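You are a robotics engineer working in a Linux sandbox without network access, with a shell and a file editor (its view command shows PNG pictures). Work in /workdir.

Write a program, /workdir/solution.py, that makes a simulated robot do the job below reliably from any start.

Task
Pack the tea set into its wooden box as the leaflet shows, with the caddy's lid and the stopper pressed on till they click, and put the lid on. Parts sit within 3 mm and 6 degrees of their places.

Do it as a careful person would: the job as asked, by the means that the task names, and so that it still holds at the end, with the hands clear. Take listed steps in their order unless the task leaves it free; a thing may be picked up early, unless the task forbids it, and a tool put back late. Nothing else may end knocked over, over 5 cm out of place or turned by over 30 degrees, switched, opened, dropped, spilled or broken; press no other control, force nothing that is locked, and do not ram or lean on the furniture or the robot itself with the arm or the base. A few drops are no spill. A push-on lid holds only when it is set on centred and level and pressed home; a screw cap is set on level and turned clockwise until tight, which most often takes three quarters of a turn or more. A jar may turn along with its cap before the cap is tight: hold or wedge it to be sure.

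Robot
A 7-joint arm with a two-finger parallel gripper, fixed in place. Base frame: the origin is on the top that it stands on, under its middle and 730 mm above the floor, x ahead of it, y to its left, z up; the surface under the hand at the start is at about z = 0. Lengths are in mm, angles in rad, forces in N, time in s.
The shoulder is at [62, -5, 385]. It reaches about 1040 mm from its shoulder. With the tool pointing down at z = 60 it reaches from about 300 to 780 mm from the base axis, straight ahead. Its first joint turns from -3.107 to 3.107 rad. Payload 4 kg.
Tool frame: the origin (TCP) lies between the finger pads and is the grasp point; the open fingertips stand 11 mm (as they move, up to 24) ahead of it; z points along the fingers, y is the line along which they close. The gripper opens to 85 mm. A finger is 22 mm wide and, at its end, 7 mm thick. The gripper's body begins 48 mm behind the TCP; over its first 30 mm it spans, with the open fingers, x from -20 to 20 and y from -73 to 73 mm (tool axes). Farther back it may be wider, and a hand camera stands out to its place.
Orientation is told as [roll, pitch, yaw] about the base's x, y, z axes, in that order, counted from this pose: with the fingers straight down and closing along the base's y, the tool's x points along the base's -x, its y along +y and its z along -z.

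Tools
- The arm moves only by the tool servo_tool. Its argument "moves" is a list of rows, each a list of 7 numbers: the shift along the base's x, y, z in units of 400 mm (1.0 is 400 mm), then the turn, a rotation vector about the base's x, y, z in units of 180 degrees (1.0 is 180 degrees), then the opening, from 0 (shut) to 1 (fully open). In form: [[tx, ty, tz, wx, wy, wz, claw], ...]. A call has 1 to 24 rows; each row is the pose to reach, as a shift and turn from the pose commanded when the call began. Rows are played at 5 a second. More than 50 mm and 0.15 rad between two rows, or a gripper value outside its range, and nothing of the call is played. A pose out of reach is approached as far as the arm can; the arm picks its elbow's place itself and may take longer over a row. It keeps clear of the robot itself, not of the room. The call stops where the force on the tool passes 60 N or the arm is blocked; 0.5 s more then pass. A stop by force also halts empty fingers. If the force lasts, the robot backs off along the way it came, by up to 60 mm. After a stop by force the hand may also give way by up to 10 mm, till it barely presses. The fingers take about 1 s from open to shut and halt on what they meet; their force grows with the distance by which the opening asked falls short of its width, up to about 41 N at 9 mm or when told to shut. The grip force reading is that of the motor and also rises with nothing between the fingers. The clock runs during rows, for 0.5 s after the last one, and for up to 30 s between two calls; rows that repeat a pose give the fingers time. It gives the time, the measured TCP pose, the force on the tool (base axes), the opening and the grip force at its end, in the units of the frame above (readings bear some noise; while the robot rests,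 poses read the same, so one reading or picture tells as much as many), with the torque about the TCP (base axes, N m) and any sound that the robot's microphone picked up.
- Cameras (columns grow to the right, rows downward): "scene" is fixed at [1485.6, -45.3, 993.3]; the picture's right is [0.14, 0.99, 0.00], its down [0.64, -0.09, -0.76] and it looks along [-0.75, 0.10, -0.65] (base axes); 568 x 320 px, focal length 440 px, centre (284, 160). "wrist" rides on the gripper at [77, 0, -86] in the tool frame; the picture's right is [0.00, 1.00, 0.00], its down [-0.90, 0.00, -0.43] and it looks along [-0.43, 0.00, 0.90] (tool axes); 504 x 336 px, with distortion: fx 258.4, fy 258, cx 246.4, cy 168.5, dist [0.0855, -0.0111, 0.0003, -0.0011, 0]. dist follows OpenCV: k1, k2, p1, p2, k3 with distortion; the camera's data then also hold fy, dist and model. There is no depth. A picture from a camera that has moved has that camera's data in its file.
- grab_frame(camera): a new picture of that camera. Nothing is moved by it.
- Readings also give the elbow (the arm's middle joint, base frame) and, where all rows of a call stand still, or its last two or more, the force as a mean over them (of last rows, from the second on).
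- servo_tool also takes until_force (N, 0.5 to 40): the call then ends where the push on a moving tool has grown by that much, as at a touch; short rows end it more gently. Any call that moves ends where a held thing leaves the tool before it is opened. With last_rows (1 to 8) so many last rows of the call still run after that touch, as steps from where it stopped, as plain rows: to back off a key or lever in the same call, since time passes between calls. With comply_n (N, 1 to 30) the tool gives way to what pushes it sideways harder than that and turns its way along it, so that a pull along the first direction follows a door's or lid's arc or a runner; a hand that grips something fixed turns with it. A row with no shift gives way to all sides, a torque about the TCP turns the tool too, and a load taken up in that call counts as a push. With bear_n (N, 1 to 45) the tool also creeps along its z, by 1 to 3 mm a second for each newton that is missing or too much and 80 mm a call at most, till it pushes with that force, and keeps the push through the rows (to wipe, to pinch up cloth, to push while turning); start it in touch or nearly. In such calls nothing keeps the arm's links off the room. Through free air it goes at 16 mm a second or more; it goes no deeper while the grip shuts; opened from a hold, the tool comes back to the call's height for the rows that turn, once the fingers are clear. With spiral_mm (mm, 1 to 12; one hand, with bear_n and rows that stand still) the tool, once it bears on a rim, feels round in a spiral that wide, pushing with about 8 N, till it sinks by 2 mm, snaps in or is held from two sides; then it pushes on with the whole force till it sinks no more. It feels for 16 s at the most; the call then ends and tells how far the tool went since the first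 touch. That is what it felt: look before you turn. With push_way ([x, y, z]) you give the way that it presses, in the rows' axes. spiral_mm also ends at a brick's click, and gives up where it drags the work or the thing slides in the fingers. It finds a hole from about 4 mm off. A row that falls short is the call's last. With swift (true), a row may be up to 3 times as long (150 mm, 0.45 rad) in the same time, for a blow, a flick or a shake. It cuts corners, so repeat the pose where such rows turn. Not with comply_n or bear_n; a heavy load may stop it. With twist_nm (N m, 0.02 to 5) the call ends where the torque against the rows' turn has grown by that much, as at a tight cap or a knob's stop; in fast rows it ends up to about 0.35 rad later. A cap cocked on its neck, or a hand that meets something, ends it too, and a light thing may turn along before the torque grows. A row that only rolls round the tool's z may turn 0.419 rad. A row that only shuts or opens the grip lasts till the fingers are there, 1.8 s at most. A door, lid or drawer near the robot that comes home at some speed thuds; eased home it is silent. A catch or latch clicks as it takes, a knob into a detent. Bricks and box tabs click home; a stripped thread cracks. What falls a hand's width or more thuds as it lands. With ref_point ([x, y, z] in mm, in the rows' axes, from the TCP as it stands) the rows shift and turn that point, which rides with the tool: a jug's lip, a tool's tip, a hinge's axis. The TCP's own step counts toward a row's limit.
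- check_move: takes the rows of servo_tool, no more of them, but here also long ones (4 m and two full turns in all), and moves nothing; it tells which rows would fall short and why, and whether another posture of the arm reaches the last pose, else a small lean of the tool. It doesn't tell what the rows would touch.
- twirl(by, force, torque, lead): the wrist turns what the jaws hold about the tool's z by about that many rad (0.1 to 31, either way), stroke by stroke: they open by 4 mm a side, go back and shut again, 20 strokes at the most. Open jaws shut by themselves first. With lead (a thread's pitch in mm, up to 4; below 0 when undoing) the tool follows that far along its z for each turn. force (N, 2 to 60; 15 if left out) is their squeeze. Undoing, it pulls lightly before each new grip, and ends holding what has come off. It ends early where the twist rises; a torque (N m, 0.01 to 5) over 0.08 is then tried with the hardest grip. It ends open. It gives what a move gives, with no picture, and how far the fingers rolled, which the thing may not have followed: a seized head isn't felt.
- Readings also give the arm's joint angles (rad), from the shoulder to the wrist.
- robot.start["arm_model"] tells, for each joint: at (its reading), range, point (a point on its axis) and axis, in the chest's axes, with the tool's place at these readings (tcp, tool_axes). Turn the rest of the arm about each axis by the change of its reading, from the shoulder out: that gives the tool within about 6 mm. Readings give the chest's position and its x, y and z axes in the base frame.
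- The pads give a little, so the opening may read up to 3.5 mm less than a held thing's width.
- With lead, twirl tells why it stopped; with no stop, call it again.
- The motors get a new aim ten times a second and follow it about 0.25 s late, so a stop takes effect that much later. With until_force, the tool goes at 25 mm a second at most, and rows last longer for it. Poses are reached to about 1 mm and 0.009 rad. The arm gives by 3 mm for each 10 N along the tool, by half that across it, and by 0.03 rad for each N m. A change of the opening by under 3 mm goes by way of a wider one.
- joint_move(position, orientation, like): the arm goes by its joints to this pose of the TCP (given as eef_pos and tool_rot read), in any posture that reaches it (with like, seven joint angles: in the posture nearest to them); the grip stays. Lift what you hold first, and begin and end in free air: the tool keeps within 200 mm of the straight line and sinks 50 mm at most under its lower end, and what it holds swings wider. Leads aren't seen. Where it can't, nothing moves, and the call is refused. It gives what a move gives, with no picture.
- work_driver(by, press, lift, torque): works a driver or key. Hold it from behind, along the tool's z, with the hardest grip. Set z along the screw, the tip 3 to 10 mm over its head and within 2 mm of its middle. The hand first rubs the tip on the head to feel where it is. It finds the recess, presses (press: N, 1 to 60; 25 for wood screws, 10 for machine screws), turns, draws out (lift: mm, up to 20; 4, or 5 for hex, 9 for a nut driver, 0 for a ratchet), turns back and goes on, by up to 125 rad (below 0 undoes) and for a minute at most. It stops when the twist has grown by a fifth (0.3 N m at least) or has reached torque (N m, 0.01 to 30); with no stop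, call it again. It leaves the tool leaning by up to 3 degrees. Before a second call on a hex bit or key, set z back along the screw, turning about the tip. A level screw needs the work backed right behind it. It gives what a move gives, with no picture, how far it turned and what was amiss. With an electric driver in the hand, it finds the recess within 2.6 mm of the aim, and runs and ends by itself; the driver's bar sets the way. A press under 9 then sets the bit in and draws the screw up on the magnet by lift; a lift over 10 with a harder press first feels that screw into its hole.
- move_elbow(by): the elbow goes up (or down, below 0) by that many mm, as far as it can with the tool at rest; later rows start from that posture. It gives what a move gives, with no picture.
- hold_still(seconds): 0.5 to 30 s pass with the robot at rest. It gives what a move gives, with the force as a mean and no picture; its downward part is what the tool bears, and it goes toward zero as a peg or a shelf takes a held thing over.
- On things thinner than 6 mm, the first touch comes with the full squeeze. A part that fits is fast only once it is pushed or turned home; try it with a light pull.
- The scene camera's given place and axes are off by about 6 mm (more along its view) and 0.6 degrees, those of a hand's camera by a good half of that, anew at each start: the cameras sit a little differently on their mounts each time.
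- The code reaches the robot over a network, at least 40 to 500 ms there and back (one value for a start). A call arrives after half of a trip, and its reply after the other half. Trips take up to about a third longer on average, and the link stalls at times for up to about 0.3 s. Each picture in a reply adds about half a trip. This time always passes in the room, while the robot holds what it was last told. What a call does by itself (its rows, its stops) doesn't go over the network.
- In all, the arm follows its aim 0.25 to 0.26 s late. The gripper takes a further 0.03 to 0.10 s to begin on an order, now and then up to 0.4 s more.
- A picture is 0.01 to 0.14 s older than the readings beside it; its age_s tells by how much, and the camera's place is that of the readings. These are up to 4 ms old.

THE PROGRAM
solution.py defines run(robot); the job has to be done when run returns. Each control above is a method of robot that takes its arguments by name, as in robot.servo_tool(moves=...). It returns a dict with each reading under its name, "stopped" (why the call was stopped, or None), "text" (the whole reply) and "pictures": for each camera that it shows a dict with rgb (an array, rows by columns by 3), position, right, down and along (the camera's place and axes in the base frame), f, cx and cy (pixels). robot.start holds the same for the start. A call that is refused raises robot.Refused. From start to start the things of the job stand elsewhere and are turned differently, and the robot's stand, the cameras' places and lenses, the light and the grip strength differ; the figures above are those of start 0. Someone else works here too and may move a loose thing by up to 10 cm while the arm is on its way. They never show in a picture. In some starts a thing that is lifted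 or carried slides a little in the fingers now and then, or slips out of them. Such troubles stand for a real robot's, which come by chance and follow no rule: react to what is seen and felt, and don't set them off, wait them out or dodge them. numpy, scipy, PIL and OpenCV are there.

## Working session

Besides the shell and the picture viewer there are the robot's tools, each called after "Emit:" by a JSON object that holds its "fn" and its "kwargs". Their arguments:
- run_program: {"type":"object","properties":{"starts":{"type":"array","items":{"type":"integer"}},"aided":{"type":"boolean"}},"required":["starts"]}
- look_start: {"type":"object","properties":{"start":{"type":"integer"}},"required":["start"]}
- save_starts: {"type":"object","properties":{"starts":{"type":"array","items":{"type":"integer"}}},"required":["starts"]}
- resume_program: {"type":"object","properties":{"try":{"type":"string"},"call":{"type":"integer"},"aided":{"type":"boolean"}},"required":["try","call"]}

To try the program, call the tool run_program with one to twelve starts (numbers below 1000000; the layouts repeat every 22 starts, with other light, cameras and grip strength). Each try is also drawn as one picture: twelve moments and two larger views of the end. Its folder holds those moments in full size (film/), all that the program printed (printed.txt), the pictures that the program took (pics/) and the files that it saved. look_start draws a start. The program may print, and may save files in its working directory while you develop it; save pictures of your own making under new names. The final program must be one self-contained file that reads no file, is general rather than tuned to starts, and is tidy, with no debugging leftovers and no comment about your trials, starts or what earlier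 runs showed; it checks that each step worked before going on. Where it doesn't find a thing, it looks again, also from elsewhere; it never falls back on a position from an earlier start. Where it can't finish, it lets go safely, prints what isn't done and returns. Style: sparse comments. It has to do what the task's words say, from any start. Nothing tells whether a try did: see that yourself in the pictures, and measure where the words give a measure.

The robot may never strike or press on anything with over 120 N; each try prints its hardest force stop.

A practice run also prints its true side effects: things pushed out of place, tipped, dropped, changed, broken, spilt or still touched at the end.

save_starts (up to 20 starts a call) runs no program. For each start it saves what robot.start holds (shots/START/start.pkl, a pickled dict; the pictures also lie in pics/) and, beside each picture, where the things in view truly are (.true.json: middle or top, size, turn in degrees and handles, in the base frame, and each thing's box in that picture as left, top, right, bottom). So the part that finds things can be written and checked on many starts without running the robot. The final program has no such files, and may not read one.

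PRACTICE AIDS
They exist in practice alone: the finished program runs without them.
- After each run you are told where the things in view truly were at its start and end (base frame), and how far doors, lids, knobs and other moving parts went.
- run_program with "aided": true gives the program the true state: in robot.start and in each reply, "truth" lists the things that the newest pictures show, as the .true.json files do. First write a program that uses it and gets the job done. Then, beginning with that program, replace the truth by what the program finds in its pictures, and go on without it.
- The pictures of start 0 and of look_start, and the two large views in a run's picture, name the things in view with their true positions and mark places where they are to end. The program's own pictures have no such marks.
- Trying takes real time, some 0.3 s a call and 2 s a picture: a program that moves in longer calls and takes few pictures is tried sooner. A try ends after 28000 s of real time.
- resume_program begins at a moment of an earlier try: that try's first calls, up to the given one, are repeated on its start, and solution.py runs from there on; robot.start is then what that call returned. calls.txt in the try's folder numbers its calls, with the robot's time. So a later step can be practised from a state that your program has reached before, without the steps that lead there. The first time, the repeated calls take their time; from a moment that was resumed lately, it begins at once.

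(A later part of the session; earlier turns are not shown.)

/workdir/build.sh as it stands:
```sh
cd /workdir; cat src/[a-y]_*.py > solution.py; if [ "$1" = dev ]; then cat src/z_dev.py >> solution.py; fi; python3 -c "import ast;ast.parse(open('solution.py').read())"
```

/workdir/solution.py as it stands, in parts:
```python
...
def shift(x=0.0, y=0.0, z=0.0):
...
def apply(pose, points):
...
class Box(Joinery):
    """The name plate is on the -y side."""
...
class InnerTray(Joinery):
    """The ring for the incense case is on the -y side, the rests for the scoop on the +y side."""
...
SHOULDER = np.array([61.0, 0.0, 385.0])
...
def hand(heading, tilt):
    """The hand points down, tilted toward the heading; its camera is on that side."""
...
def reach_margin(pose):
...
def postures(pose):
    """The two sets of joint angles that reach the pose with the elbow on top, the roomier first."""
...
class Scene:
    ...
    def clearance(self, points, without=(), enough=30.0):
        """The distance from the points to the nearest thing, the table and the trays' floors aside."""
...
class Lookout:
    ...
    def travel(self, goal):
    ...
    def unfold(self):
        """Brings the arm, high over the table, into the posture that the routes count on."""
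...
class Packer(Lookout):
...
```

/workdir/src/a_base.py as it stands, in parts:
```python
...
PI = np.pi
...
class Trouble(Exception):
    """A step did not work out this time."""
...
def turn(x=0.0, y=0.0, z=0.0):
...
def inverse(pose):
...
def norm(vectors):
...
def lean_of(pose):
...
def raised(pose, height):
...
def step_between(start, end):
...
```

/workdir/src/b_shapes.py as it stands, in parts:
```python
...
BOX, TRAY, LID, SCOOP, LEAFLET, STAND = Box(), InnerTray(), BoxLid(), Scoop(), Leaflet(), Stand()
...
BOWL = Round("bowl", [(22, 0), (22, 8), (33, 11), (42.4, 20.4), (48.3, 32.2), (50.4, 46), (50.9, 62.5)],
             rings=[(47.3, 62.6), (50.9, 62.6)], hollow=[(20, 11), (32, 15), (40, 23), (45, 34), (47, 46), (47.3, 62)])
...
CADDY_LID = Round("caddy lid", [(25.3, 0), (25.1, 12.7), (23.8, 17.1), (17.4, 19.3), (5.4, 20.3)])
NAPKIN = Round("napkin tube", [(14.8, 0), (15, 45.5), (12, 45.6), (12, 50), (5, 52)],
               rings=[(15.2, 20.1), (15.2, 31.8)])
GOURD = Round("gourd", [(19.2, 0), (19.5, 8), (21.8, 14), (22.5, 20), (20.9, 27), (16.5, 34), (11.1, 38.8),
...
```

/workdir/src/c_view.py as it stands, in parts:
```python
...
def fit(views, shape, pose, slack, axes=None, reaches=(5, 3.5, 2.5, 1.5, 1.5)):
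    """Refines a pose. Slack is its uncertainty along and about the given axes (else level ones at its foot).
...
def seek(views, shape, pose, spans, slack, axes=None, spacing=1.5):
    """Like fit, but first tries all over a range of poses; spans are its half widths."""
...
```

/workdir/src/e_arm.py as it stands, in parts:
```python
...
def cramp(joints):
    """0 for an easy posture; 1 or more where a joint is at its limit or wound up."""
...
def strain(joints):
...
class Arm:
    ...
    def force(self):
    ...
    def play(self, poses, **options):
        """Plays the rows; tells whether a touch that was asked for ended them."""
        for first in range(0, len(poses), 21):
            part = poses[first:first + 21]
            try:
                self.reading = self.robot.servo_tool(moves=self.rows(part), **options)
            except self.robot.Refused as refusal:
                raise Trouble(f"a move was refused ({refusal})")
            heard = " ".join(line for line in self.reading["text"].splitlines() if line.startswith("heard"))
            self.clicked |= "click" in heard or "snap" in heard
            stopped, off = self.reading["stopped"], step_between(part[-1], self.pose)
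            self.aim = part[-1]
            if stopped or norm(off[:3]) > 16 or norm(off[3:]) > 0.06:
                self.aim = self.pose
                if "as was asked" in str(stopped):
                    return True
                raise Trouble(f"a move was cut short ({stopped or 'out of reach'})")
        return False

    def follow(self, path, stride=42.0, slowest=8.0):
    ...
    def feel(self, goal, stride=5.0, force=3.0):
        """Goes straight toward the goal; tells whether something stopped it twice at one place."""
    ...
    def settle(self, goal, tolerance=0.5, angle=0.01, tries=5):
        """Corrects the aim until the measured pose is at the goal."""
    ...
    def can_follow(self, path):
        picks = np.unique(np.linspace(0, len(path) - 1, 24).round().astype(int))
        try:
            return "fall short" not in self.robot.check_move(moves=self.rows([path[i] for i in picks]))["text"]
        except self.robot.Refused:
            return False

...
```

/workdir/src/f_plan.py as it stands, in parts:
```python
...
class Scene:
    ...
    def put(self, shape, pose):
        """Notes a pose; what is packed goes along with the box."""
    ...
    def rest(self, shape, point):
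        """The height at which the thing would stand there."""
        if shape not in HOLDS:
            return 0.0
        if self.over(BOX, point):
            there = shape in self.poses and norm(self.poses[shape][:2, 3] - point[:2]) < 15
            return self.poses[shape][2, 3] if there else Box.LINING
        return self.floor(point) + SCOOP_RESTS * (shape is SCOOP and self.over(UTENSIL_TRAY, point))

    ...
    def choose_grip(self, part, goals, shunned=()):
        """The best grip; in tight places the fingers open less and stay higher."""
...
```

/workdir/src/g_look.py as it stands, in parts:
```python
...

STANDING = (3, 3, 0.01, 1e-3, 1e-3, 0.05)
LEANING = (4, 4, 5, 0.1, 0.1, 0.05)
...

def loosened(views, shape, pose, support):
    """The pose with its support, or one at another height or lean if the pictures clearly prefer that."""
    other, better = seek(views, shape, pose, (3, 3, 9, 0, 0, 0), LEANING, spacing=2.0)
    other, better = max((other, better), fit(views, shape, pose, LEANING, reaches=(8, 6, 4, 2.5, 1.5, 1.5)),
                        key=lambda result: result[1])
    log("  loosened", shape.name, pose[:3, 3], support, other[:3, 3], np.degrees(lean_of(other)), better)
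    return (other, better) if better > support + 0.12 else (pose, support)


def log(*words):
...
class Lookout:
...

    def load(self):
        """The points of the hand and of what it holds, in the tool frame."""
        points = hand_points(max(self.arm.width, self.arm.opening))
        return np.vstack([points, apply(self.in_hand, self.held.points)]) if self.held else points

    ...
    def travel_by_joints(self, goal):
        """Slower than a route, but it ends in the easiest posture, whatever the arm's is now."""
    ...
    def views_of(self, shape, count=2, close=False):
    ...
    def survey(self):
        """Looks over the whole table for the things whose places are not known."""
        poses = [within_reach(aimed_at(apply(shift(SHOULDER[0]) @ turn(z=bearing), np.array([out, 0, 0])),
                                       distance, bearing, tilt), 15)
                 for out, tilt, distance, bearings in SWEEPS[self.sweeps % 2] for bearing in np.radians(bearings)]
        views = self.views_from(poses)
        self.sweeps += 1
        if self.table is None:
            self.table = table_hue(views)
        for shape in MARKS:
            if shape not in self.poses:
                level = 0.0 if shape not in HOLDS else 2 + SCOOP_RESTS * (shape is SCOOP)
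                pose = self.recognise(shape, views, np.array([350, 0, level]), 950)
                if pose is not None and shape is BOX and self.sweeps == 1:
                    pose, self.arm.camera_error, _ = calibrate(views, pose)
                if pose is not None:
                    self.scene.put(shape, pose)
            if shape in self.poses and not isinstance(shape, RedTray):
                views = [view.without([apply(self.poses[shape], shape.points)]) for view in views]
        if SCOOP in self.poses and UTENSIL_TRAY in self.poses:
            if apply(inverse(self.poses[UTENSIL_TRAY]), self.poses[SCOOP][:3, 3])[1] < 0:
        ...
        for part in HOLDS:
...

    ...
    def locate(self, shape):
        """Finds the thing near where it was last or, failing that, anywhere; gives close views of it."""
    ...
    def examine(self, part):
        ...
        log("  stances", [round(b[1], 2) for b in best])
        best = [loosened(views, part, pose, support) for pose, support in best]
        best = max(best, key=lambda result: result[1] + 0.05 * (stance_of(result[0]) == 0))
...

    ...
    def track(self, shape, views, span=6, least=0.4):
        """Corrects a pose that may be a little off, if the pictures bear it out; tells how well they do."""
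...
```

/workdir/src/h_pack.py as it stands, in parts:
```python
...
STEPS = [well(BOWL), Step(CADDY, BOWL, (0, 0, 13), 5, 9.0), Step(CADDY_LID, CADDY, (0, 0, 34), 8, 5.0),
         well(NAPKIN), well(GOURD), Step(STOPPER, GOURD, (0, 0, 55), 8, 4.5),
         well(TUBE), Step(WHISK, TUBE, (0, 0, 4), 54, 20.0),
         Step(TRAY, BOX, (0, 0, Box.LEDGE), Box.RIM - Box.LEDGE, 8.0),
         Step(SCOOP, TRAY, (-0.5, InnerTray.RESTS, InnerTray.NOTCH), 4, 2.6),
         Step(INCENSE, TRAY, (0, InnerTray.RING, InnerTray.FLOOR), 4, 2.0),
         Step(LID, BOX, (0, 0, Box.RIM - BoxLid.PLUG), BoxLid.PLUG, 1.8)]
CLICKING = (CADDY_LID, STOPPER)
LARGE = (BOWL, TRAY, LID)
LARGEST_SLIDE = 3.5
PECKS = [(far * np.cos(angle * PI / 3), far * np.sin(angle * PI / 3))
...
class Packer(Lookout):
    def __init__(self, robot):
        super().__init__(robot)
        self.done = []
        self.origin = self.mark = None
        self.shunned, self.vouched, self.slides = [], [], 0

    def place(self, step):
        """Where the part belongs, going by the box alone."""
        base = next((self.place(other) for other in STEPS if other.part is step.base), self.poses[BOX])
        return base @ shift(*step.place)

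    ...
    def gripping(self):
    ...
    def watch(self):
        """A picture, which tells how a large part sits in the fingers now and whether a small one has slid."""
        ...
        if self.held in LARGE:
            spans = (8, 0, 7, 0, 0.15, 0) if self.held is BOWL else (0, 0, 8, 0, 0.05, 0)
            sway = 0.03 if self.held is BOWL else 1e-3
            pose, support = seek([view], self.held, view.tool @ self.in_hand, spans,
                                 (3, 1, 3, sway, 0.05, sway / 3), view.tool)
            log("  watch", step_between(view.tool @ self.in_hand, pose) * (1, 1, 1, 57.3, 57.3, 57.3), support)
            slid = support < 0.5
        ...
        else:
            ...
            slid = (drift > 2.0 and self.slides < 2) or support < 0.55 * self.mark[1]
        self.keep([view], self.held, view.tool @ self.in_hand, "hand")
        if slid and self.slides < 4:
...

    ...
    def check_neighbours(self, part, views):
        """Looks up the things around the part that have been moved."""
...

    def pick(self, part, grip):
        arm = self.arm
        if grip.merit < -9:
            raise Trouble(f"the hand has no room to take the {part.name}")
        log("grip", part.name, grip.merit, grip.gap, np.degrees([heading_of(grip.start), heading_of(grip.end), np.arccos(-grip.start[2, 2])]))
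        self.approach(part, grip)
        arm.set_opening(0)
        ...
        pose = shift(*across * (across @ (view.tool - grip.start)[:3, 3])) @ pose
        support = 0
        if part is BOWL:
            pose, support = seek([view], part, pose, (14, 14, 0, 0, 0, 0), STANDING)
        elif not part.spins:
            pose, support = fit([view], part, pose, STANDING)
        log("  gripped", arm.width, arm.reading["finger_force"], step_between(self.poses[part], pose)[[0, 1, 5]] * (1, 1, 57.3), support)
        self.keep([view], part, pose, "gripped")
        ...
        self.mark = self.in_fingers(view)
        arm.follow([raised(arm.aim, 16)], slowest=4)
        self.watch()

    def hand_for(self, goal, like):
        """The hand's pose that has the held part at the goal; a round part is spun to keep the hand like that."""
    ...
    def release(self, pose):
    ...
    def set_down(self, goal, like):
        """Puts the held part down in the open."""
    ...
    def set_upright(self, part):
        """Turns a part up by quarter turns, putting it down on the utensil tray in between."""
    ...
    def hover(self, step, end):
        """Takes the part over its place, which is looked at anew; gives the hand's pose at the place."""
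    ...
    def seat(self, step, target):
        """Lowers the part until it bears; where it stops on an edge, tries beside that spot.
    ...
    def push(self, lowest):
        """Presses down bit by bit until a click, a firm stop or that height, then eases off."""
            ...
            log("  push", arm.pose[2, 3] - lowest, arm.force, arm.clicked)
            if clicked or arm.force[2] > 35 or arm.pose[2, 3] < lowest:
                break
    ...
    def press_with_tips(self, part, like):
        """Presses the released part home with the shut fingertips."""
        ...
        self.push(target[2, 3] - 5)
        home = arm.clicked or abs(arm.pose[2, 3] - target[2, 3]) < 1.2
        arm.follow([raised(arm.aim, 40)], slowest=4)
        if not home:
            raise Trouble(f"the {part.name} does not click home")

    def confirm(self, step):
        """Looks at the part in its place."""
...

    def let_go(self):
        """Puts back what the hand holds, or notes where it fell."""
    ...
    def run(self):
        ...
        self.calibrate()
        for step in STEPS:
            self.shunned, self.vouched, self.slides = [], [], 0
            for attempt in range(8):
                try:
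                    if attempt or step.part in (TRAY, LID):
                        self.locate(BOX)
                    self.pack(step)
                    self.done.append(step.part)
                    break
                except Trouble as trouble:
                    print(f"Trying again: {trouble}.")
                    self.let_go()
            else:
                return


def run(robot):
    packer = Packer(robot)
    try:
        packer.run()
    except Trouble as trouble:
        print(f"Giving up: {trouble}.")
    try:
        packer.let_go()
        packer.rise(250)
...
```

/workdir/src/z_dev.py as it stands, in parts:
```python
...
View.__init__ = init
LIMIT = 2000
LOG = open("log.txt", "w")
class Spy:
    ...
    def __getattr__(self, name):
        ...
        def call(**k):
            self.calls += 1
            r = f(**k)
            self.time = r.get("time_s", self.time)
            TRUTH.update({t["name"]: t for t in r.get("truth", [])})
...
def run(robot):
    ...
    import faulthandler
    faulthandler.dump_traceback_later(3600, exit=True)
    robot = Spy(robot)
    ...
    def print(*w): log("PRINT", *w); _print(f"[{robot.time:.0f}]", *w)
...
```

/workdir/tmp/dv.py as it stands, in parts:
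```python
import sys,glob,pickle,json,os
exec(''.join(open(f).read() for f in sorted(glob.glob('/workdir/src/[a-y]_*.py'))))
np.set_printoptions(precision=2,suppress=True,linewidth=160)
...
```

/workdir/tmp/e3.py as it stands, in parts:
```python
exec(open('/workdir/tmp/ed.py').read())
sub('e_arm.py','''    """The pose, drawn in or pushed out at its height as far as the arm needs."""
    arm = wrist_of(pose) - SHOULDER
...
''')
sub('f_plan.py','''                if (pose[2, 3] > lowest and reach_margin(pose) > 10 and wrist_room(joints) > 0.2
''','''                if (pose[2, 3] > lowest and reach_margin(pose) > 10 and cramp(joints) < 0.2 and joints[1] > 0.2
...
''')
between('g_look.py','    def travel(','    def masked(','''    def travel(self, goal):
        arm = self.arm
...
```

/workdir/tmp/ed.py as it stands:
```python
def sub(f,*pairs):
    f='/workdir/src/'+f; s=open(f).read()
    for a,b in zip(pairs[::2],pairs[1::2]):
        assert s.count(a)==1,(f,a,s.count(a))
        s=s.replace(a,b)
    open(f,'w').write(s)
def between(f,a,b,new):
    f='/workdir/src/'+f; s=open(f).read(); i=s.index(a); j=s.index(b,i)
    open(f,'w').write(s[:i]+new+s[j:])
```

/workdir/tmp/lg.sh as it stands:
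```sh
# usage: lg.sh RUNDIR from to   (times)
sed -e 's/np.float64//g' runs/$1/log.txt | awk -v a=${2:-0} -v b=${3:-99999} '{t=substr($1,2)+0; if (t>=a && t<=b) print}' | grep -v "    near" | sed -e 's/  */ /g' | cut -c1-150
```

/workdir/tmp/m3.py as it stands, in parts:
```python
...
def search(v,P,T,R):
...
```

```bash
cd /workdir; cat tmp/of.py; python3 tmp/of.py 022 2>&1 | cut -c1-220; sh tmp/lg.sh 022_start1 215 365
```

```text
exec(open('/workdir/tmp/pv.py').read())
import sys,re
def nominal(part):
    st=next(s for s in STEPS if s.part is part)
    return np.array(st.place,float)+(nominal(st.base) if st.base is not BOX else 0)
for run in sorted(os.path.basename(d) for d in glob.glob(f'/workdir/runs/{sys.argv[1]}_start*') if os.path.exists(d+'/kept.pkl')):
    K=kept(run); out=[]
    for l in open(f'/workdir/runs/{run}/log.txt'):
        m=re.match(r'\[(\d+) #\d+\] placed (.*?) \[(.*)\] (.*)',l)
        if m:
            t=int(m[1]); part=SH[m[2]]; est=np.array(m[3].split(),float)
            k=[k for k in K if k['shape'] is part and abs(k['time']-t)<1.5][-1]
            T=truth_poses(list(k['truth'].values()))
            if part in T:
                o=T[part][:3,3]-apply(T[BOX],nominal(part))
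                out.append(f"{m[2][:7]}:{norm(o[:2]):.1f}/{norm(est[:2]):.1f}/{norm(o[:2]-est[:2]):.1f}z{o[2]:+.0f}t{k['truth'][NAMES[part]]['tilt']}")
    print(run[4:],' '.join(out))
start1 bowl:0.2/0.7/0.5z+0t0 caddy:0.8/0.4/0.8z+0t0 caddy l:2.3/2.8/0.6z+0t0 caddy l:2.2/2.7/0.8z+1t0 caddy l:1.2/1.2/0.2z+1t0 napkin :1.2/0.8/0.4z+0t0 gourd:1.8/1.4/0.6z+0t0 stopper:1.9/1.1/0.9z+0t0 whisk t:1.0/1.1/0.1z
start10 bowl:0.4/0.5/0.1z+0t0 caddy:0.4/0.6/0.2z+0t0 caddy l:0.4/0.3/0.2z+0t0 napkin :0.8/0.4/0.4z+0t0 gourd:1.0/0.5/0.7z+0t0 stopper:1.0/1.0/0.2z+0t0 whisk t:0.8/0.8/0.2z+0t0 whisk:2.1/1.4/0.8z+0t0 inner t:1.0/0.6/0.7z+
start11 bowl:0.7/0.7/0.8z+0t0 caddy:0.7/1.4/0.9z+0t0 caddy l:0.7/0.8/0.8z+0t0 napkin :0.8/1.6/0.9z+0t0 gourd:1.1/1.2/0.2z+0t0 stopper:1.9/1.3/0.8z+0t0 whisk t:0.9/1.2/1.1z+0t0 whisk:0.9/0.9/0.5z+0t0 inner t:0.0/0.1/0.1z+
start12 bowl:0.4/1.2/0.9z+0t0 caddy:0.4/0.6/0.2z+0t0 caddy l:1.3/0.5/0.9z+0t0 napkin :1.6/1.4/0.2z+0t0 gourd:0.8/0.5/0.7z+0t0 stopper:0.8/1.0/0.8z+0t0 whisk t:1.0/0.5/0.7z+0t0 whisk:1.0/0.6/0.7z+0t0 inner t:0.0/0.3/0.3z+
start16 bowl:0.7/0.4/0.9z+0t0 caddy:0.7/0.4/1.0z+0t0 caddy l:1.4/0.9/0.7z+0t0 napkin :1.2/0.2/1.3z+0t0 gourd:0.4/1.1/1.1z+0t0 stopper:0.4/0.5/0.2z+0t0 whisk t:0.8/1.1/0.7z+0t0 whisk:1.7/2.0/0.4z+0t0 inner t:1.0/0.7/0.3z+
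start18 bowl:1.4/0.8/1.2z+0t0 caddy:0.7/0.7/0.5z+0t0 caddy l:1.4/0.8/1.2z+0t0 napkin :2.2/1.6/1.1z+0t0 gourd:2.7/1.5/1.2z+0t0 stopper:1.7/0.6/1.2z+0t0 whisk t:0.8/0.6/0.3z+0t0 whisk:0.8/0.3/0.6z+0t0 inner t:1.0/0.7/0.5z+
start20 bowl:1.4/1.2/0.3z+0t0 caddy:1.4/1.6/0.5z+0t0 caddy l:2.7/1.6/1.2z+0t0 napkin :0.7/0.3/0.9z+0t0 gourd:0.4/0.4/0.1z+0t0 stopper:0.4/0.3/0.2z+0t0 whisk t:1.4/0.4/1.1z+0t0 whisk:1.2/1.1/0.5z+0t0 inner t:1.4/0.4/1.0z+
start21 bowl:1.2/1.2/0.2z+0t0 caddy:0.8/0.9/0.6z+0t0 caddy l:2.1/1.6/0.7z+0t0 napkin :1.1/1.2/0.3z+0t0 gourd:0.8/0.7/0.3z+0t0 stopper:0.8/0.5/0.3z+0t0 whisk t:1.0/0.7/1.3z+0t0 whisk:0.5/1.0/0.6z+0t0 inner t:1.0/0.7/0.9z+
start3 bowl:0.7/0.7/0.6z+0t0 caddy:1.6/0.8/0.9z+0t0 caddy l:2.2/1.3/0.9z+0t0 napkin :0.9/0.9/1.8z+0t0 gourd:1.2/0.7/1.0z+0t0 stopper:1.9/0.6/1.3z+0t0 whisk t:2.2/1.6/1.4z+0t0 whisk:1.2/0.6/0.6z+0t0 inner t:1.0/1.1/0.2z+0
start5 bowl:1.0/1.0/0.5z+0t0 caddy:1.6/0.5/1.2z+0t0 caddy l:1.6/0.7/1.0z+0t0 napkin :1.0/0.6/0.7z+0t0 gourd:0.8/0.9/0.7z+0t0 stopper:0.8/1.1/0.4z+0t0 whisk t:1.2/0.6/1.1z+0t0 whisk:0.5/1.1/1.0z+0t0 inner t:0.0/0.7/0.7z+0
start7 bowl:0.7/0.6/0.8z+0t0 caddy:1.8/1.0/0.8z+0t0 caddy l:1.8/1.8/0.7z+1t0 napkin :0.5/8.3/8.7z+0t0
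start8 bowl:0.8/0.8/0.9z+0t0 caddy:1.8/1.1/0.8z+0t0 caddy l:1.5/0.9/0.7z+0t0 napkin :0.8/0.8/0.5z+0t0 gourd:0.3/0.7/0.3z+0t0 stopper:1.1/1.0/0.9z+0t0 whisk t:0.3/1.0/1.3z+0t0 whisk:1.0/0.2/0.9z+0t0 inner t:1.0/0.5/0.6z+0
[220 #118] track caddy [ 1.57 -0.75 0. 0. ] 0.82
[220 #118] truth-est [0.11 1.09 0.1 ] tilt 0 0.0
[220 #118] loosened caddy [612.89 -45.11 4. ] 0.81 [611.73 -43.8 4.92] 2.98 0.84
[220 #118] grip caddy 5.47 7 [ 0. -0.25 14.99]
[233 #122] seen [ 0.03 -0.16 -0. ] 0.93
[237 #124] seen [ 0.36 -0.29 -0. ] 0.63
[244 #129] gripped 51.6 35.5 [-0. -0.38 0. ] 0
[246 #131] watch [-0.15 -0.12 -0.09] 0.21 0.68 0.77 51.6
[246 #131] truth-est [0.4 0.4 0.5] tilt 0 0.0
[250 #134] watch [-1.16 -0.17 -1.35] 1.76 0.69 0.77 51.1
[250 #134] truth-est [-0.25 1. 1.48] tilt 1 0.0
[250 #134] box [ 0.01 -0.12 -0.03] 1.0
[258 #137] watch [-0.48 0.01 -1.39] 1.26 0.69 0.77 51.1
[258 #137] truth-est [-0.83 0.33 1.57] tilt 1 0.0
[268 #144] touch [0. 0.] [-0.34 0.14 -1.04 0.02 0.12 -0.29] False
[281 #153] track box [0.16 0.28 0. 0.02] 1.0
[281 #153] track caddy [-0.42 -0.65 0. -0. ] 0.74
[281 #153] truth-est [-0.04 1.23 0.15] tilt 0 0.0
[281 #153] loosened caddy [424.05 74.76 20.95] 0.74 [423.34 73.77 21.02] 1.82 0.75
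[281 #153] placed caddy [-0.14 -0.37 0. -0. 0. -0. ] 0.74
[292 #160] track caddy lid [ 0.37 -0.01 0. -0. ] 1.0
[292 #160] truth-est [-0.7 0.59 -0.15] tilt 0 0.0
[292 #160] loosened caddy lid [563.73 4.4 4. ] 1.0 [563.99 4.42 4.48] 1.27 1.0
[292 #160] grip caddy lid 6.52 7 [-10. -0.25 10. ]
[304 #164] seen [-0.18 -0.15 0. ] 0.9
[310 #168] seen [-0.27 -0.08 0. ] 0.73
[316 #172] gripped 52.9 35.2 [0.11 0.64 0. ] 0
[318 #174] watch [ 0.12 0.14 -0.04] 0.15 0.8 0.87 52.9
[318 #174] truth-est [-0.05 0.51 0.16] tilt 0 0.0
[322 #177] watch [ 1.3 0.31 -1.1 ] 0.41 0.88 0.87 52.9
[322 #177] truth-est [0.04 0.74 0.38] tilt 0 0.2
[322 #177] box [ 0.04 -0.04 -0.03] 0.99
[328 #180] watch [ 1.6 0.05 -1.32] 0.35 0.85 0.87 52.9
[328 #180] truth-est [-0.4 0.29 1. ] tilt 0 0.2
[338 #187] touch [0. 0.] [-0.12 -0.77 0.8 -0.08 0.04 -0.14] False
[339 #188] push 3.8 [0.2 2.2 2. ] False
[341 #189] push 3.7 [0.6 0.1 5.8] False
[342 #190] push 3.6 [0.1 0.3 6.8] False
[343 #191] HEARD ['heard: snap']
[343 #191] push 2.4 [-1.6 1. 10.6] True
[344 #192] push 2.3 [-1.5 -1. 11.7] True
[362 #203] track box [-0.12 -0.18 -0. 0. ] 0.99
[362 #203] track caddy lid [ 1.82 -1.99 -0. -0. ] 0.86
[362 #203] truth-est [ 0.17 1.32 -0.09] tilt 0 0.0
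[362 #203] loosened caddy lid [425.83 72.68 54.94] 0.86 [425.68 72.27 54.77] 3.15 0.88
[362 #203] placed caddy lid [ 1.74 -2.21 -0. -0. 0. -0. ] 0.86
[362 #203] PRINT Trying again: the caddy lid does not sit in its place.
```

```bash
cd /workdir; python3 tmp/of.py 022 2>&1 | sed -e 's/ bowl.*whisk t:[^ ]*//' | cut -c1-200; sh tmp/lg.sh 022_start1 363 720 | grep -v -E "track box|truth-est"
```

```text
start1 whisk:0.5/0.3/0.5z+0t0 inner t:1.0/0.6/0.5z+0t0 scoop:1.2/0.8/0.7z+0t0 incense:0.1/0.9/0.8z+0t0 box lid:1.0/0.8/0.4z+0t0
start10 whisk:2.1/1.4/0.8z+0t0 inner t:1.0/0.6/0.7z+0t0 scoop:1.0/0.2/1.1z+0t0 incense:0.2/1.4/1.2z+0t0 box lid:1.0/0.9/0.3z+0t0
start11 whisk:0.9/0.9/0.5z+0t0 inner t:0.0/0.1/0.1z+0t0 scoop:0.1/1.4/1.4z+0t0 incense:1.7/1.1/0.6z+0t0 box lid:1.0/0.1/1.1z+0t0
start12 whisk:1.0/0.6/0.7z+0t0 inner t:0.0/0.3/0.3z+0t0 scoop:0.3/0.6/0.9z+0t0 incense:0.3/0.9/0.9z+0t0 box lid:1.4/0.9/0.7z+0t0
start16 whisk:1.7/2.0/0.4z+0t0 inner t:1.0/0.7/0.3z+0t0 scoop:2.1/2.4/0.7z+0t0 incense:0.9/1.3/0.5z+0t0 box lid:1.0/1.0/0.5z+0t0
start18 whisk:0.8/0.3/0.6z+0t0 inner t:1.0/0.7/0.5z+0t0 scoop:0.6/1.0/0.4z+0t0 incense:0.7/0.7/0.5z+0t0 box lid:1.0/0.3/1.0z+0t0
start20 whisk:1.2/1.1/0.5z+0t0 inner t:1.4/0.4/1.0z+0t0 scoop:2.1/2.3/0.7z+0t0 incense:1.9/1.8/0.5z+0t0 box lid:1.0/0.9/0.3z+0t0
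start21 whisk:0.5/1.0/0.6z+0t0 inner t:1.0/0.7/0.9z+0t0 scoop:1.8/1.1/1.9z+0t0 incense:0.9/1.1/1.0z+0t0 box lid:1.0/0.5/0.7z+0t0
start3 whisk:1.2/0.6/0.6z+0t0 inner t:1.0/1.1/0.2z+0t0 scoop:1.1/2.3/1.4z+0t0 incense:1.6/1.5/0.2z+0t0 box lid:1.0/1.3/1.1z+0t0
start5 whisk:0.5/1.1/1.0z+0t0 inner t:0.0/0.7/0.7z+0t0 scoop:0.3/0.9/1.2z+0t0 incense:0.3/0.8/1.1z+0t0 box lid:1.0/1.2/0.7z+0t0
start7 bowl:0.7/0.6/0.8z+0t0 caddy:1.8/1.0/0.8z+0t0 caddy l:1.8/1.8/0.7z+1t0 napkin :0.5/8.3/8.7z+0t0
start8 whisk:1.0/0.2/0.9z+0t0 inner t:1.0/0.5/0.6z+0t0 scoop:0.6/0.3/0.9z+0t0 incense:1.5/1.0/0.7z+0t0 box lid:1.0/0.7/0.5z+0t0
[388 #217] track caddy lid [-0.18 0.07 -0. 0. ] 0.87
[388 #217] loosened caddy lid [425.63 72.77 54.94] 0.85 [425.12 72.39 54.5 ] 4.16 0.88
[388 #217] grip caddy lid 2.74 7 [109.72 -10.23 4.99]
[411 #225] seen [ 0.21 -0.16 -0. ] 0.85
[416 #228] seen [ 0.61 -0.41 -0. ] 0.75
[423 #233] gripped 52.4 34.8 [-0.11 -0.04 0. ] 0
[425 #235] watch [-1.37 -0.01 1.11] 0.32 0.69 0.84 52.4
[444 #243] watch [ 2.22 0.03 -1.8 ] 0.52 0.88 0.84 52.4
[444 #243] box [-0.24 0.31 -0.02] 0.93
[450 #246] watch [-1.44 -0.12 0.77] 0.61 0.71 0.84 52.4
[460 #253] touch [0. 0.] [-0.49 0.17 0.32 -0.24 -0.12 0.02] False
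[462 #254] push 3.32 [-0.7 -0.7 2.8] False
[463 #255] push 3.22 [-1.6 -1. 4.9] False
[464 #256] push 2.92 [-2.1 0.4 7.8] False
[466 #257] push 2.92 [-2.5 -0.6 12.4] False
[467 #258] push 2.42 [-2.5 -0.5 15.7] False
[468 #259] push 1.12 [-1.5 -0.6 15.3] False
[469 #260] push -0.28 [-1.2 -0.3 15.9] False
[484 #269] push 5.69 [-1.6 -1.6 4.4] False
[485 #270] push 5.69 [-0.8 -1.5 4.9] False
[486 #271] push 5.49 [-1.4 -0.7 9.8] False
[488 #272] push 5.39 [-1. -0.2 15.1] False
[489 #273] push 5.29 [-1.6 -0.9 16.9] False
[490 #274] push 5.19 [-1.5 -0.3 22.7] False
[492 #275] push 5.19 [-2. -1.1 24.3] False
[493 #276] push 5.19 [-2.7 0.2 26.6] False
[494 #277] push 4.99 [-3.7 -1.5 31.4] False
[495 #278] push 4.99 [-3. -2.5 33.1] False
[497 #279] PRINT Trying again: a move was cut short (out of reach).
[521 #293] track caddy lid [ 3.47 0.87 -0. -0. ] 0.86
[521 #293] loosened caddy lid [427.41 76.07 55.01] 0.86 [427.22 75.72 54.97] 3.03 0.87
[521 #293] grip caddy lid 1.53 7 [-10.26 -10.24 0.01]
[536 #298] seen [-0.44 0.67 -0. ] 0.85
[541 #301] seen [-1.1 0.45 -0. ] 0.67
[546 #304] gripped 52.4 35.4 [-0.03 -0.16 0. ] 0
[548 #306] watch [ 0.03 -0.03 0.1 ] 0.09 0.75 0.73 52.4
[550 #309] watch [ 1.44 -0.14 -1.02] 0.5 0.79 0.73 52.4
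[550 #309] box [ 0.05 0.24 -0.07] 0.98
[556 #312] watch [ 0.2 -0.13 0.15] 0.28 0.63 0.73 52.4
[565 #317] touch [0. 0.] [ 0.71 1.06 0.28 -0.01 -0.1 0.27] False
[566 #318] push 3.18 [0.2 0. 3.2] False
[567 #319] push 3.18 [-2. -0.1 7. ] False
[568 #320] push 3.08 [-1.4 0.9 11.3] False
[570 #321] push 3.08 [-2.5 0.3 15.4] False
[571 #322] push 2.08 [-1.8 0. 16.7] False
[572 #323] push 0.58 [-0.7 -0.7 16.4] False
[574 #324] push -0.42 [-1.4 -1.5 18.2] False
[587 #332] push 5.03 [ 0.1 -0.7 1.8] False
[588 #333] push 4.93 [0. 0. 5.2] False
[590 #334] push 4.83 [-1.5 -0.1 10.6] False
[591 #335] push 4.83 [-1.3 -0.8 12.8] False
[592 #336] push 4.83 [-1.7 -0.4 14.3] False
[594 #337] push 4.73 [-0.9 -0.3 16.5] False
[595 #338] push 4.73 [-2.2 -0.6 21.8] False
[596 #339] push 4.63 [-3.3 -0.2 27. ] False
[597 #340] push 4.63 [-2.5 0.6 29.4] False
[599 #341] push 4.53 [-3.2 0.3 30.2] False
[600 #342] PRINT Trying again: a move was cut short (out of reach).
[622 #357] track caddy lid [ 4.78 0.92 -0. -0. ] 0.87
[622 #357] loosened caddy lid [428.91 75.99 55. ] 0.87 [428.78 75.62 54.92] 3.44 0.89
[622 #357] grip caddy lid 0.92 7 [-10.31 -10.23 0.01]
[637 #362] seen [-0.14 0.3 -0. ] 0.73
[643 #366] seen [-0.8 0.64 -0. ] 0.67
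[648 #369] gripped 52.3 36.2 [0.18 0.96 0. ] 0
[650 #371] watch [-1.82 0.05 1.45] 0.5 0.78 0.76 52.3
[653 #374] watch [-0.23 -0.05 0.4 ] 0.08 0.81 0.76 52.3
[653 #374] box [ 0.05 0.26 -0.06] 0.93
[659 #377] watch [-1.55 -0.07 1.2 ] 0.45 0.74 0.76 52.3
[669 #384] touch [0. 0.] [-0.09 -0.82 0.06 -0.06 -0.05 -0.13] False
[670 #385] push 2.96 [-1. 0.3 4.4] False
[672 #386] push 2.96 [-1.8 -0.3 5.8] False
[673 #387] push 2.86 [-2.9 -1.6 9.7] False
[674 #388] push 3.06 [-2.7 0. 12.9] False
[675 #389] push 2.86 [-0.7 -2. 13.8] False
[677 #390] push 2.46 [-2.3 -0.7 15. ] False
[678 #391] push 1.16 [-0.6 -2.1 16.3] False
[679 #392] push 0.76 [-1.7 -1.6 20.2] False
[680 #393] push 0.76 [-1.6 -1.3 23.6] False
[682 #394] push 0.56 [-1.8 -0.5 25. ] False
[683 #395] push 0.16 [-3.4 -2.3 29.9] False
[684 #396] push -0.34 [-2.8 -2.1 31.5] False
[686 #397] HEARD ['heard: pop']
[697 #404] HEARD ['heard: snap']
[700 #406] push 6.24 [-0.4 0.2 2.1] True
[716 #416] track caddy lid [ 2.7 0.96 0. -0. ] 0.75
[716 #416] loosened caddy lid [426.98 75.87 55.02] 0.75 [426.99 75.55 56.24] 3.15 0.86
[716 #416] placed caddy lid [ 2.63 0.74 0. -0. 0. -0. ] 0.75
[716 #416] PRINT Trying again: the caddy lid does not sit in its place.
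```

```bash
cd /workdir; for d in runs/019_start* runs/022_start*; do python3 - $d <<'E'
import sys,re
out=[];part='';seq=[]
for l in open(sys.argv[1]+'/log.txt'):
    l=l.replace('np.float64','')
    m=re.search(r'\] grip (\D+) ',l)
    if m: part=m[1]
    if part in('caddy lid','stopper'):
        m=re.search(r'touch \[(.*?)\] \[(.*?)\]',l)
        if m: seq.append('T%.1f'%float(m[2].split()[2]))
        m=re.search(r'push (\S+) \[(.*?)\] (\w+)',l)
        if m: seq.append('%.0f'%float(m[2].split()[2]))
        if 'HEARD' in l: seq.append('*'+l.split('heard: ')[1][:3])
        if 'placed '+part in l: out.append(part[:4]+' '+' '.join(seq)); seq=[]
print(sys.argv[1][5:],' | '.join(out)[:230])
E
done
```

```text
019_start0 cadd T0.9 2 7 12 *sna 11 14 | stop *sna T-1.1 3
019_start10 cadd T1.4 5 9 *sna 9 13 | stop *sna T4.3 4
019_start13 cadd T1.8 2 6 10 11 *sna 12 14 | stop *sna T1.1 3
019_start15 cadd T1.2 5 7 9 *sna 11 14 | stop *sna T0.5 3
019_start17 cadd T1.5 4 6 9 9 9 10 *sna 4 | stop *sna T0.6 6
019_start19 cadd T0.7 6 11 11 *sna 10 11 | cadd T0.1 6 8 10 10 11 5 8 14 15 20 23 27 31 37 | cadd T0.2 3 9 11 14 16 18 6 10 12 19 22 25 31 34 41 | stop *sna T1.4 6
019_start3 cadd T1.3 3 10 *sna 9 11 | stop T-1.0 4 6 11 14 18 21 27 30 36 *sna 3
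019_start4 cadd T0.1 3 8 9 *sna 12 15 | stop *sna T-0.8 2
019_start5 cadd T0.4 4 5 9 *sna 11 12
019_start6 cadd T0.6 2 6 8 10 *sna 12 13 | stop *sna T-0.1 3
019_start7 cadd T1.1 3 8 8 10 9 11 *sna 12 | stop *sna T2.0 3
019_start9 cadd T0.9 3 7 10 *sna 11 15 | stop *sna T0.3 3
022_start1 cadd T0.8 2 6 7 *sna 11 12 | cadd T0.3 3 5 8 12 16 15 16 4 5 10 15 17 23 24 27 31 33 T0.3 3 7 11 15 17 16 18 2 5 11 13 14 16 22 27 29 30 T0.1 4 6 10 13 14 15 16 20 24 25 30 32 *pop *sna 2 | cadd T0.4 6 8 10 15 17 20 22 23 27 31 32
022_start10 cadd T1.7 3 8 *sna 8 14 | stop *sna T0.2 5
022_start11 cadd T0.4 4 7 *sna 8 12 | stop *sna T0.3 5
022_start12 cadd T1.2 2 7 10 *sna 10 14 | stop *sna T0.0 3
022_start16 cadd T1.2 3 5 10 *sna 12 14 | stop *sna T-0.2 3
022_start18 cadd T0.9 2 8 *sna 10 13 | stop *sna T0.3 5
022_start20 cadd T0.7 6 7 *sna 11 12 | stop *sna T0.1 2
022_start21 cadd T1.0 4 7 8 *sna 12 13 | stop *sna T0.3 3
022_start3 cadd T1.5 3 8 11 *sna 11 11 | stop *sna T0.3 2
022_start5 cadd T1.1 4 6 10 *sna 10 12 | stop T7.5 *sna T-0.2 4
022_start7 cadd T0.1 5 7 8 9 10 11 *sna 2
022_start8 cadd T1.6 3 8 10 *sna 11 11 | stop *sna T0.3 2
```

```bash
cd /workdir; cat > tmp/e4.py <<'E'
exec(open('/workdir/tmp/ed.py').read())
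sub('b_shapes.py','rings=[(15.2, 20.1), (15.2, 31.8)])','rings=[(15.2, 20.1), (15.2, 31.8), (15, 45.6)])')
sub('e_arm.py','''            self.clicked |= "click" in heard or "snap" in heard
''','''            if any(sound in heard for sound in ("click", "snap", "pop")):
                self.clicked = max(heard.rfind("click"), heard.rfind("snap")) > heard.rfind("pop")
''')
sub('g_look.py','''def loosened(views, shape, pose, support):
    """The pose with its support, or one at another height or lean if the pictures clearly prefer that."""
''','''def loosened(views, shape, pose, support, close=False):
    """The pose with its support, or one at another height or lean if the pictures clearly prefer that.

    A small part's lean shows well only in close, slanting views.
    """
''','''    return (other, better) if better > support + 0.12 else (pose, support)
''','''    unclear = shape.radius < 40 and not close and lean_of(other) > 0.04
    return (other, better) if better > support + (0.22 if unclear else 0.12) else (pose, support)
''','loosened(views, part, pose, support) for pose','loosened(views, part, pose, support, close=True) for pose',
'''        """Looks over the whole table for the things whose places are not known."""
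''','''        """Looks over the whole table for the things whose places are not known."""
        if self.overdue():
            raise Trouble("the search takes too long")
''','''    def load(self):''','''    def overdue(self):
        return self.arm.reading["time_s"] > PATIENCE

    def load(self):''','''STANDING = (''','''PATIENCE = 3000.0
STANDING = (''')
sub('h_pack.py','''LARGE = (BOWL, TRAY, LID)
''','''# How far the large parts may shift and swivel in the fingers, in the tool's axes: the range to search, the usual size.
LARGE = {BOWL: ((8, 0, 7, 0, 0.15, 0), (3, 1, 3, 0.03, 0.05, 0.01)),
         TRAY: ((0, 0, 8, 0, 0.05, 0), (3, 1, 3, 1e-3, 0.05, 3e-4)),
         LID: ((0, 0, 8, 0, 0.05, 0.1), (1.5, 1, 3, 1e-3, 0.03, 0.05))}
''','''            spans = (8, 0, 7, 0, 0.15, 0) if self.held is BOWL else (0, 0, 8, 0, 0.05, 0)
            sway = 0.03 if self.held is BOWL else 1e-3
            pose, support = seek([view], self.held, view.tool @ self.in_hand, spans,
                                 (3, 1, 3, sway, 0.05, sway / 3), view.tool)
''','''            pose, support = seek([view], self.held, view.tool @ self.in_hand, *LARGE[self.held], view.tool)
''','def pick(self, part, grip):','def grasp(self, part, grip):','''        support = 0
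        if part is BOWL:
            pose, support = seek(''','''        if part is BOWL:
            pose, _ = seek(''','pose, support = fit([view], part, pose, STANDING)\n        log("  gripped", arm.width, arm.reading["finger_force"], step_between(self.poses[part], pose)[[0, 1, 5]] * (1, 1, 57.3), support)',
'pose, _ = fit([view], part, pose, STANDING)\n        log("  gripped", arm.width, arm.reading["finger_force"], step_between(self.poses[part], pose)[[0, 1, 5]] * (1, 1, 57.3))',
'''        arm.follow([raised(arm.aim, 16)], slowest=4)
        self.watch()
''','''
    def pick(self, part, grip):
        self.grasp(part, grip)
        self.arm.follow([raised(self.arm.aim, 16)], slowest=4)
        self.watch()
''',
'if clicked or arm.force[2] > 35 or arm.pose[2, 3] < lowest:','if clicked or arm.force[2] > 27 or not lowest < arm.pose[2, 3] < arm.aim[2, 3] + 12:',
'''        home = arm.clicked or abs(arm.pose[2, 3] - target[2, 3]) < 1.2
        arm.follow([raised(arm.aim, 40)], slowest=4)
        if not home:
''','''        arm.clicked |= self.attempt > 2 and abs(arm.pose[2, 3] - target[2, 3]) < 1.2
        arm.follow([raised(arm.aim, 40)], slowest=4)
        if not arm.clicked:
''',
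'''        self.shunned, self.vouched, self.slides = [], [], 0

    def place''','''        self.shunned, self.vouched = [], []
        self.slides = self.attempt = 0

    def place''')
between('h_pack.py','    def confirm(','    def let_go(','''    def centre(self, step):
        """Slides the caddy by its lid to the middle of the bowl."""
        target = self.hand_for(self.place(step), self.arm.aim)
        self.arm.settle(raised(target, self.arm.pose[2, 3] - target[2, 3]), 0.5)
        self.release(self.place(step))

    def sits(self, step):
        part = step.part
        off = step_between(self.place(step), self.poses[part])
        log("placed", part.name, off * (1, 1, 1, 57.3, 57.3, 57.3), self.arm.clicked)
        return (norm(off[:2]) < (3.0 if part is SCOOP else 2.6) and abs(off[2]) < 4.2
                and norm(off[3:5] if part.spins else off[3:]) < 0.09 and (self.arm.clicked or part not in CLICKING))

    def confirm(self, step):
        """Looks at the part in its place."""
        part = step.part
        views = self.views_of(part)
        if part is not LID and self.track(BOX, views) < 0.65:
            self.locate(BOX)
        self.scene.put(part, self.goal(step))
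        support = self.track(part, views, 4)
        pose, support = loosened(views, part, self.poses[part], support)
        self.scene.put(part, pose)
        if support < 0.4 or not self.sits(step):
            raise Trouble(f"the {part.name} does not sit in its place")

    def pack(self, step):
        part, arm = step.part, self.arm
        self.check_neighbours(part, self.locate(part))
        if self.attempt and self.sits(step):
            return
        if part is CADDY_LID and arm.clicked and norm(step_between(self.place(step), self.poses[part])[:3]) < 12:
            self.grasp(part, self.scene.choose_grip(part, [self.poses[part]], self.shunned))
            self.centre(step)
            return self.confirm(step)
        self.set_upright(part)
        goal = self.goal(step)
        goals = [goal, goal @ turn(z=PI)] if part is LID else [goal]
        grip = self.scene.choose_grip(part, goals, self.shunned)
        self.pick(part, grip)
        if grip.goal is not goal:
            self.in_hand, self.origin = self.in_hand @ turn(z=PI), self.origin @ turn(z=PI)
        target = self.hover(step, grip.end)
        self.seat(step, target)
        if part in CLICKING:
            self.push(target[2, 3] - 3)
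        if part is CADDY_LID and arm.clicked:
            self.centre(step)
        else:
            self.release(self.goal(step))
        if part in CLICKING and not arm.clicked:
            self.press_with_tips(part, target)
        self.confirm(step)

''')
between('h_pack.py','        for step in STEPS:\n            self.shunned','def run(robot)','''        for step in STEPS:
            self.carry_out(step)

    def carry_out(self, step):
        self.shunned, self.vouched, self.slides, self.arm.clicked = [], [], 0, False
        for self.attempt in range(8):
            try:
                if self.attempt or step.part in (TRAY, LID):
                    self.locate(BOX)
                self.pack(step)
            except Trouble as trouble:
                print(f"Trying again: {trouble}.")
                self.let_go()
                if self.overdue():
                    break
            else:
                self.scene.packed[step.part] = inverse(self.poses[BOX]) @ self.place(step)
                self.scene.put(step.part, self.poses[step.part])
                self.done.append(step.part)
                return
        raise Trouble(f"the {step.part.name} could not be packed")


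''')
E
python3 tmp/e4.py; sed -n '/def sits/,$p' src/h_pack.py
```

```text
    def sits(self, step):
        part = step.part
        off = step_between(self.place(step), self.poses[part])
        log("placed", part.name, off * (1, 1, 1, 57.3, 57.3, 57.3), self.arm.clicked)
        return (norm(off[:2]) < (3.0 if part is SCOOP else 2.6) and abs(off[2]) < 4.2
                and norm(off[3:5] if part.spins else off[3:]) < 0.09 and (self.arm.clicked or part not in CLICKING))

    def confirm(self, step):
        """Looks at the part in its place."""
        part = step.part
        views = self.views_of(part)
        if part is not LID and self.track(BOX, views) < 0.65:
            self.locate(BOX)
        self.scene.put(part, self.goal(step))
        support = self.track(part, views, 4)
        pose, support = loosened(views, part, self.poses[part], support)
        self.scene.put(part, pose)
        if support < 0.4 or not self.sits(step):
            raise Trouble(f"the {part.name} does not sit in its place")

    def pack(self, step):
        part, arm = step.part, self.arm
        self.check_neighbours(part, self.locate(part))
        if self.attempt and self.sits(step):
            return
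        if part is CADDY_LID and arm.clicked and norm(step_between(self.place(step), self.poses[part])[:3]) < 12:
            self.grasp(part, self.scene.choose_grip(part, [self.poses[part]], self.shunned))
            self.centre(step)
            return self.confirm(step)
        self.set_upright(part)
        goal = self.goal(step)
        goals = [goal, goal @ turn(z=PI)] if part is LID else [goal]
        grip = self.scene.choose_grip(part, goals, self.shunned)
        self.pick(part, grip)
        if grip.goal is not goal:
            self.in_hand, self.origin = self.in_hand @ turn(z=PI), self.origin @ turn(z=PI)
        target = self.hover(step, grip.end)
        self.seat(step, target)
        if part in CLICKING:
            self.push(target[2, 3] - 3)
        if part is CADDY_LID and arm.clicked:
            self.centre(step)
        else:
            self.release(self.goal(step))
        if part in CLICKING and not arm.clicked:
            self.press_with_tips(part, target)
        self.confirm(step)

    def let_go(self):
        """Puts back what the hand holds, or notes where it fell."""
        for _ in range(3):
            try:
                if self.held and self.gripping():
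                    self.set_down(self.origin, self.origin @ inverse(self.in_hand))
            except Trouble as trouble:
                print(f"While putting it back, {trouble}.")
        if self.held and self.gripping():
            self.arm.feel(raised(self.arm.aim, -self.arm.aim[2, 3]), 8)
            self.release(self.arm.aim @ self.in_hand)
        if self.held:
            part, pose, self.held = self.held, self.arm.aim @ self.in_hand, None
            self.scene.put(part, raised(pose, self.origin[2, 3] - pose[2, 3]))

    def run(self):
        self.unfold()
        self.survey()
        for _ in range(2):
            if not all(shape in self.poses for shape in MARKS if shape is not LID_TRAY):
                self.survey()
        self.calibrate()
        for step in STEPS:
            self.carry_out(step)

    def carry_out(self, step):
        self.shunned, self.vouched, self.slides, self.arm.clicked = [], [], 0, False
        for self.attempt in range(8):
            try:
                if self.attempt or step.part in (TRAY, LID):
                    self.locate(BOX)
                self.pack(step)
            except Trouble as trouble:
                print(f"Trying again: {trouble}.")
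                self.let_go()
                if self.overdue():
                    break
            else:
                self.scene.packed[step.part] = inverse(self.poses[BOX]) @ self.place(step)
                self.scene.put(step.part, self.poses[step.part])
                self.done.append(step.part)
                return
        raise Trouble(f"the {step.part.name} could not be packed")


def run(robot):
    packer = Packer(robot)
    try:
        packer.run()
    except Trouble as trouble:
        print(f"Giving up: {trouble}.")
    try:
        packer.let_go()
        packer.rise(250)
    except Trouble as trouble:
        print(f"While drawing back, {trouble}.")
    left = [step.part.name for step in STEPS if step.part not in packer.done]
    print(f"Not done: {', '.join(left)}." if left else "The tea set is packed and the lid is on.")
```

```bash
cd /workdir; cat > tmp/e5.py <<'E'
exec(open('/workdir/tmp/ed.py').read())
sub('h_pack.py','''                self.scene.packed[step.part] = inverse(self.poses[BOX]) @ self.place(step)
                self.scene.put(step.part, self.poses[step.part])
                self.done.append(step.part)
''','''                self.scene.packed[step.part] = inverse(self.poses[BOX]) @ self.poses[step.part]
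''','        self.done = []\n','','step.part not in packer.done','step.part not in packer.scene.packed',
'CLICKING = (','STEP_OF = {step.part: step for step in STEPS}\nCLICKING = (',
'''        base = next((self.place(other) for other in STEPS if other.part is step.base), self.poses[BOX])
''','''        base = self.poses[BOX] if step.base is BOX else self.place(STEP_OF[step.base])
''','''        target = self.hand_for(self.place(step), self.arm.aim)
        self.arm.settle(raised(target, self.arm.pose[2, 3] - target[2, 3]), 0.5)
        self.release(self.place(step))
''','''        self.scene.put(step.base, self.goal(STEP_OF[step.base]))
        target = self.hand_for(self.goal(step), self.arm.aim)
        self.arm.settle(raised(target, self.arm.pose[2, 3] - target[2, 3]), 0.5)
        self.release(self.goal(step))
''')
between('h_pack.py','    def let_go(','    def run(self)','''    def let_go(self):
        """Puts back what the hand holds, or notes where it fell."""
        part, arm = self.held, self.arm
        if part is None:
            return
        goal = self.goal(STEP_OF[part])
        home = goal if part in CLICKING and arm.clicked else self.origin
        for _ in range(3):
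            try:
                if self.held and self.gripping():
                    self.set_down(home, arm.aim if home is goal else home @ inverse(self.in_hand))
            except Trouble as trouble:
                print(f"While putting it back, {trouble}.")
        if self.held and self.gripping():
            arm.feel(raised(arm.aim, -arm.aim[2, 3]), 8)
            self.release(arm.aim @ self.in_hand)
        if self.held:
            pose, self.held = arm.aim @ self.in_hand, None
            below = [place[2, 3] for place in (home, goal) if norm((place - pose)[:2, 3]) < 15]
            self.scene.put(part, raised(pose, (below or [self.scene.rest(part, pose[:3, 3])])[0] - pose[2, 3]))

''')
sub('f_plan.py','''            there = shape in self.poses and norm(self.poses[shape][:2, 3] - point[:2]) < 15
            return self.poses[shape][2, 3] if there else Box.LINING
''','''            if shape in self.poses and norm(self.poses[shape][:2, 3] - point[:2]) < 15:
                return self.poses[shape][2, 3]
            return Box.LEDGE + InnerTray.FLOOR if TRAY in self.packed else Box.LINING
''')
sub('e_arm.py','''            except self.robot.Refused as refusal:
                log("      REFUSED", str(refusal)[:200], self.joints, piece[-1])
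''','''            except self.robot.Refused:
''')
sub('z_dev.py','''            r = f(**k)
''','''            try: r = f(**k)
            except self.robot.Refused as e:
                log("      REFUSED", name, str(e)[:200]); raise
''','LIMIT = 2000','LIMIT = 2300','dump_traceback_later(3600','dump_traceback_later(4500')
E
python3 tmp/e5.py
cat > strip.py <<'E'
"""Builds the final solution.py from src/, without the development hooks."""
import ast, glob, re
text = "".join(open(f).read() for f in sorted(glob.glob("/workdir/src/[a-y]_*.py")))
drop = set()
for node in ast.walk(ast.parse(text)):
    hook = (isinstance(node, ast.Expr) and isinstance(node.value, ast.Call) and ast.unparse(node.value.func) in ("log", "self.keep")
            or isinstance(node, ast.FunctionDef) and node.name in ("log", "keep"))
    if hook:
        drop |= set(range(node.lineno, node.end_lineno + 1))
text = "".join(l for i, l in enumerate(text.splitlines(True), 1) if i not in drop)
text = re.sub(r"\n{4,}", "\n\n\n", text).rstrip() + "\n"
ast.parse(text)
open("/workdir/solution.py", "w").write(text)
print(len(text.splitlines()), "lines; longest", max(map(len, text.splitlines())))
E
python3 strip.py; grep -n "log(\|keep" solution.py
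```

```text
1860 lines; longest 133
363:        red, green, blue = cv2.split(np.log(self.image + 12))
462:    """Least squares that discounts outliers and keeps moved + step within about slack."""
727:    """The pose, drawn in or pushed out at its height as far as the arm needs; the upper arm keeps leaning out."""
913:        """Follows a long path in legs and keeps the elbow on top; gives up where it stays low."""
1282:    """Moves the hand about and keeps the scene up to date with what its camera sees."""
1632:        """The hand's pose that has the held part at the goal; a round part is spun to keep the hand like that."""
```

```bash
cd /workdir; sh build.sh dev; cat >> solution.py <<'E'


def _run(robot):
    p = Packer(robot); arm = p.arm
    log("start", arm.joints, arm.pose[:3, 3])
    p.unfold()
    rng = np.random.default_rng(int(abs(robot.start["eef_pos"][0]) * 10))
    n = 0
    for _ in range(200):
        if n >= 22 or robot.time > 330: break
        b = rng.uniform(-1.3, 0.9); out = rng.uniform(230, 620)
        goal = shift(SHOULDER[0]) @ turn(z=b) @ shift(out, 0, rng.uniform(290, 340)) @ hand(rng.uniform(-2.9, 2.9), rng.uniform(0, 0.8))
        if reach_margin(goal) < 10 or cramp(postures(goal)[0]) > 0.4 or postures(goal)[0][1] < 0.15 or p.scene.clearance(apply(goal, p.load())) < 29: continue
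        n += 1
        try:
            p.travel_by_joints(goal) if n % 7 == 0 else p.travel(goal)
        except Trouble as t:
            print("TROUBLE", t)
        log("   at", arm.joints, round(strain(arm.joints), 2), step_between(arm.pose, goal)[:3])
E
tail -5 solution.py | head -3
```

```text
        try:
            p.travel_by_joints(goal) if n % 7 == 0 else p.travel(goal)
        except Trouble as t:
```

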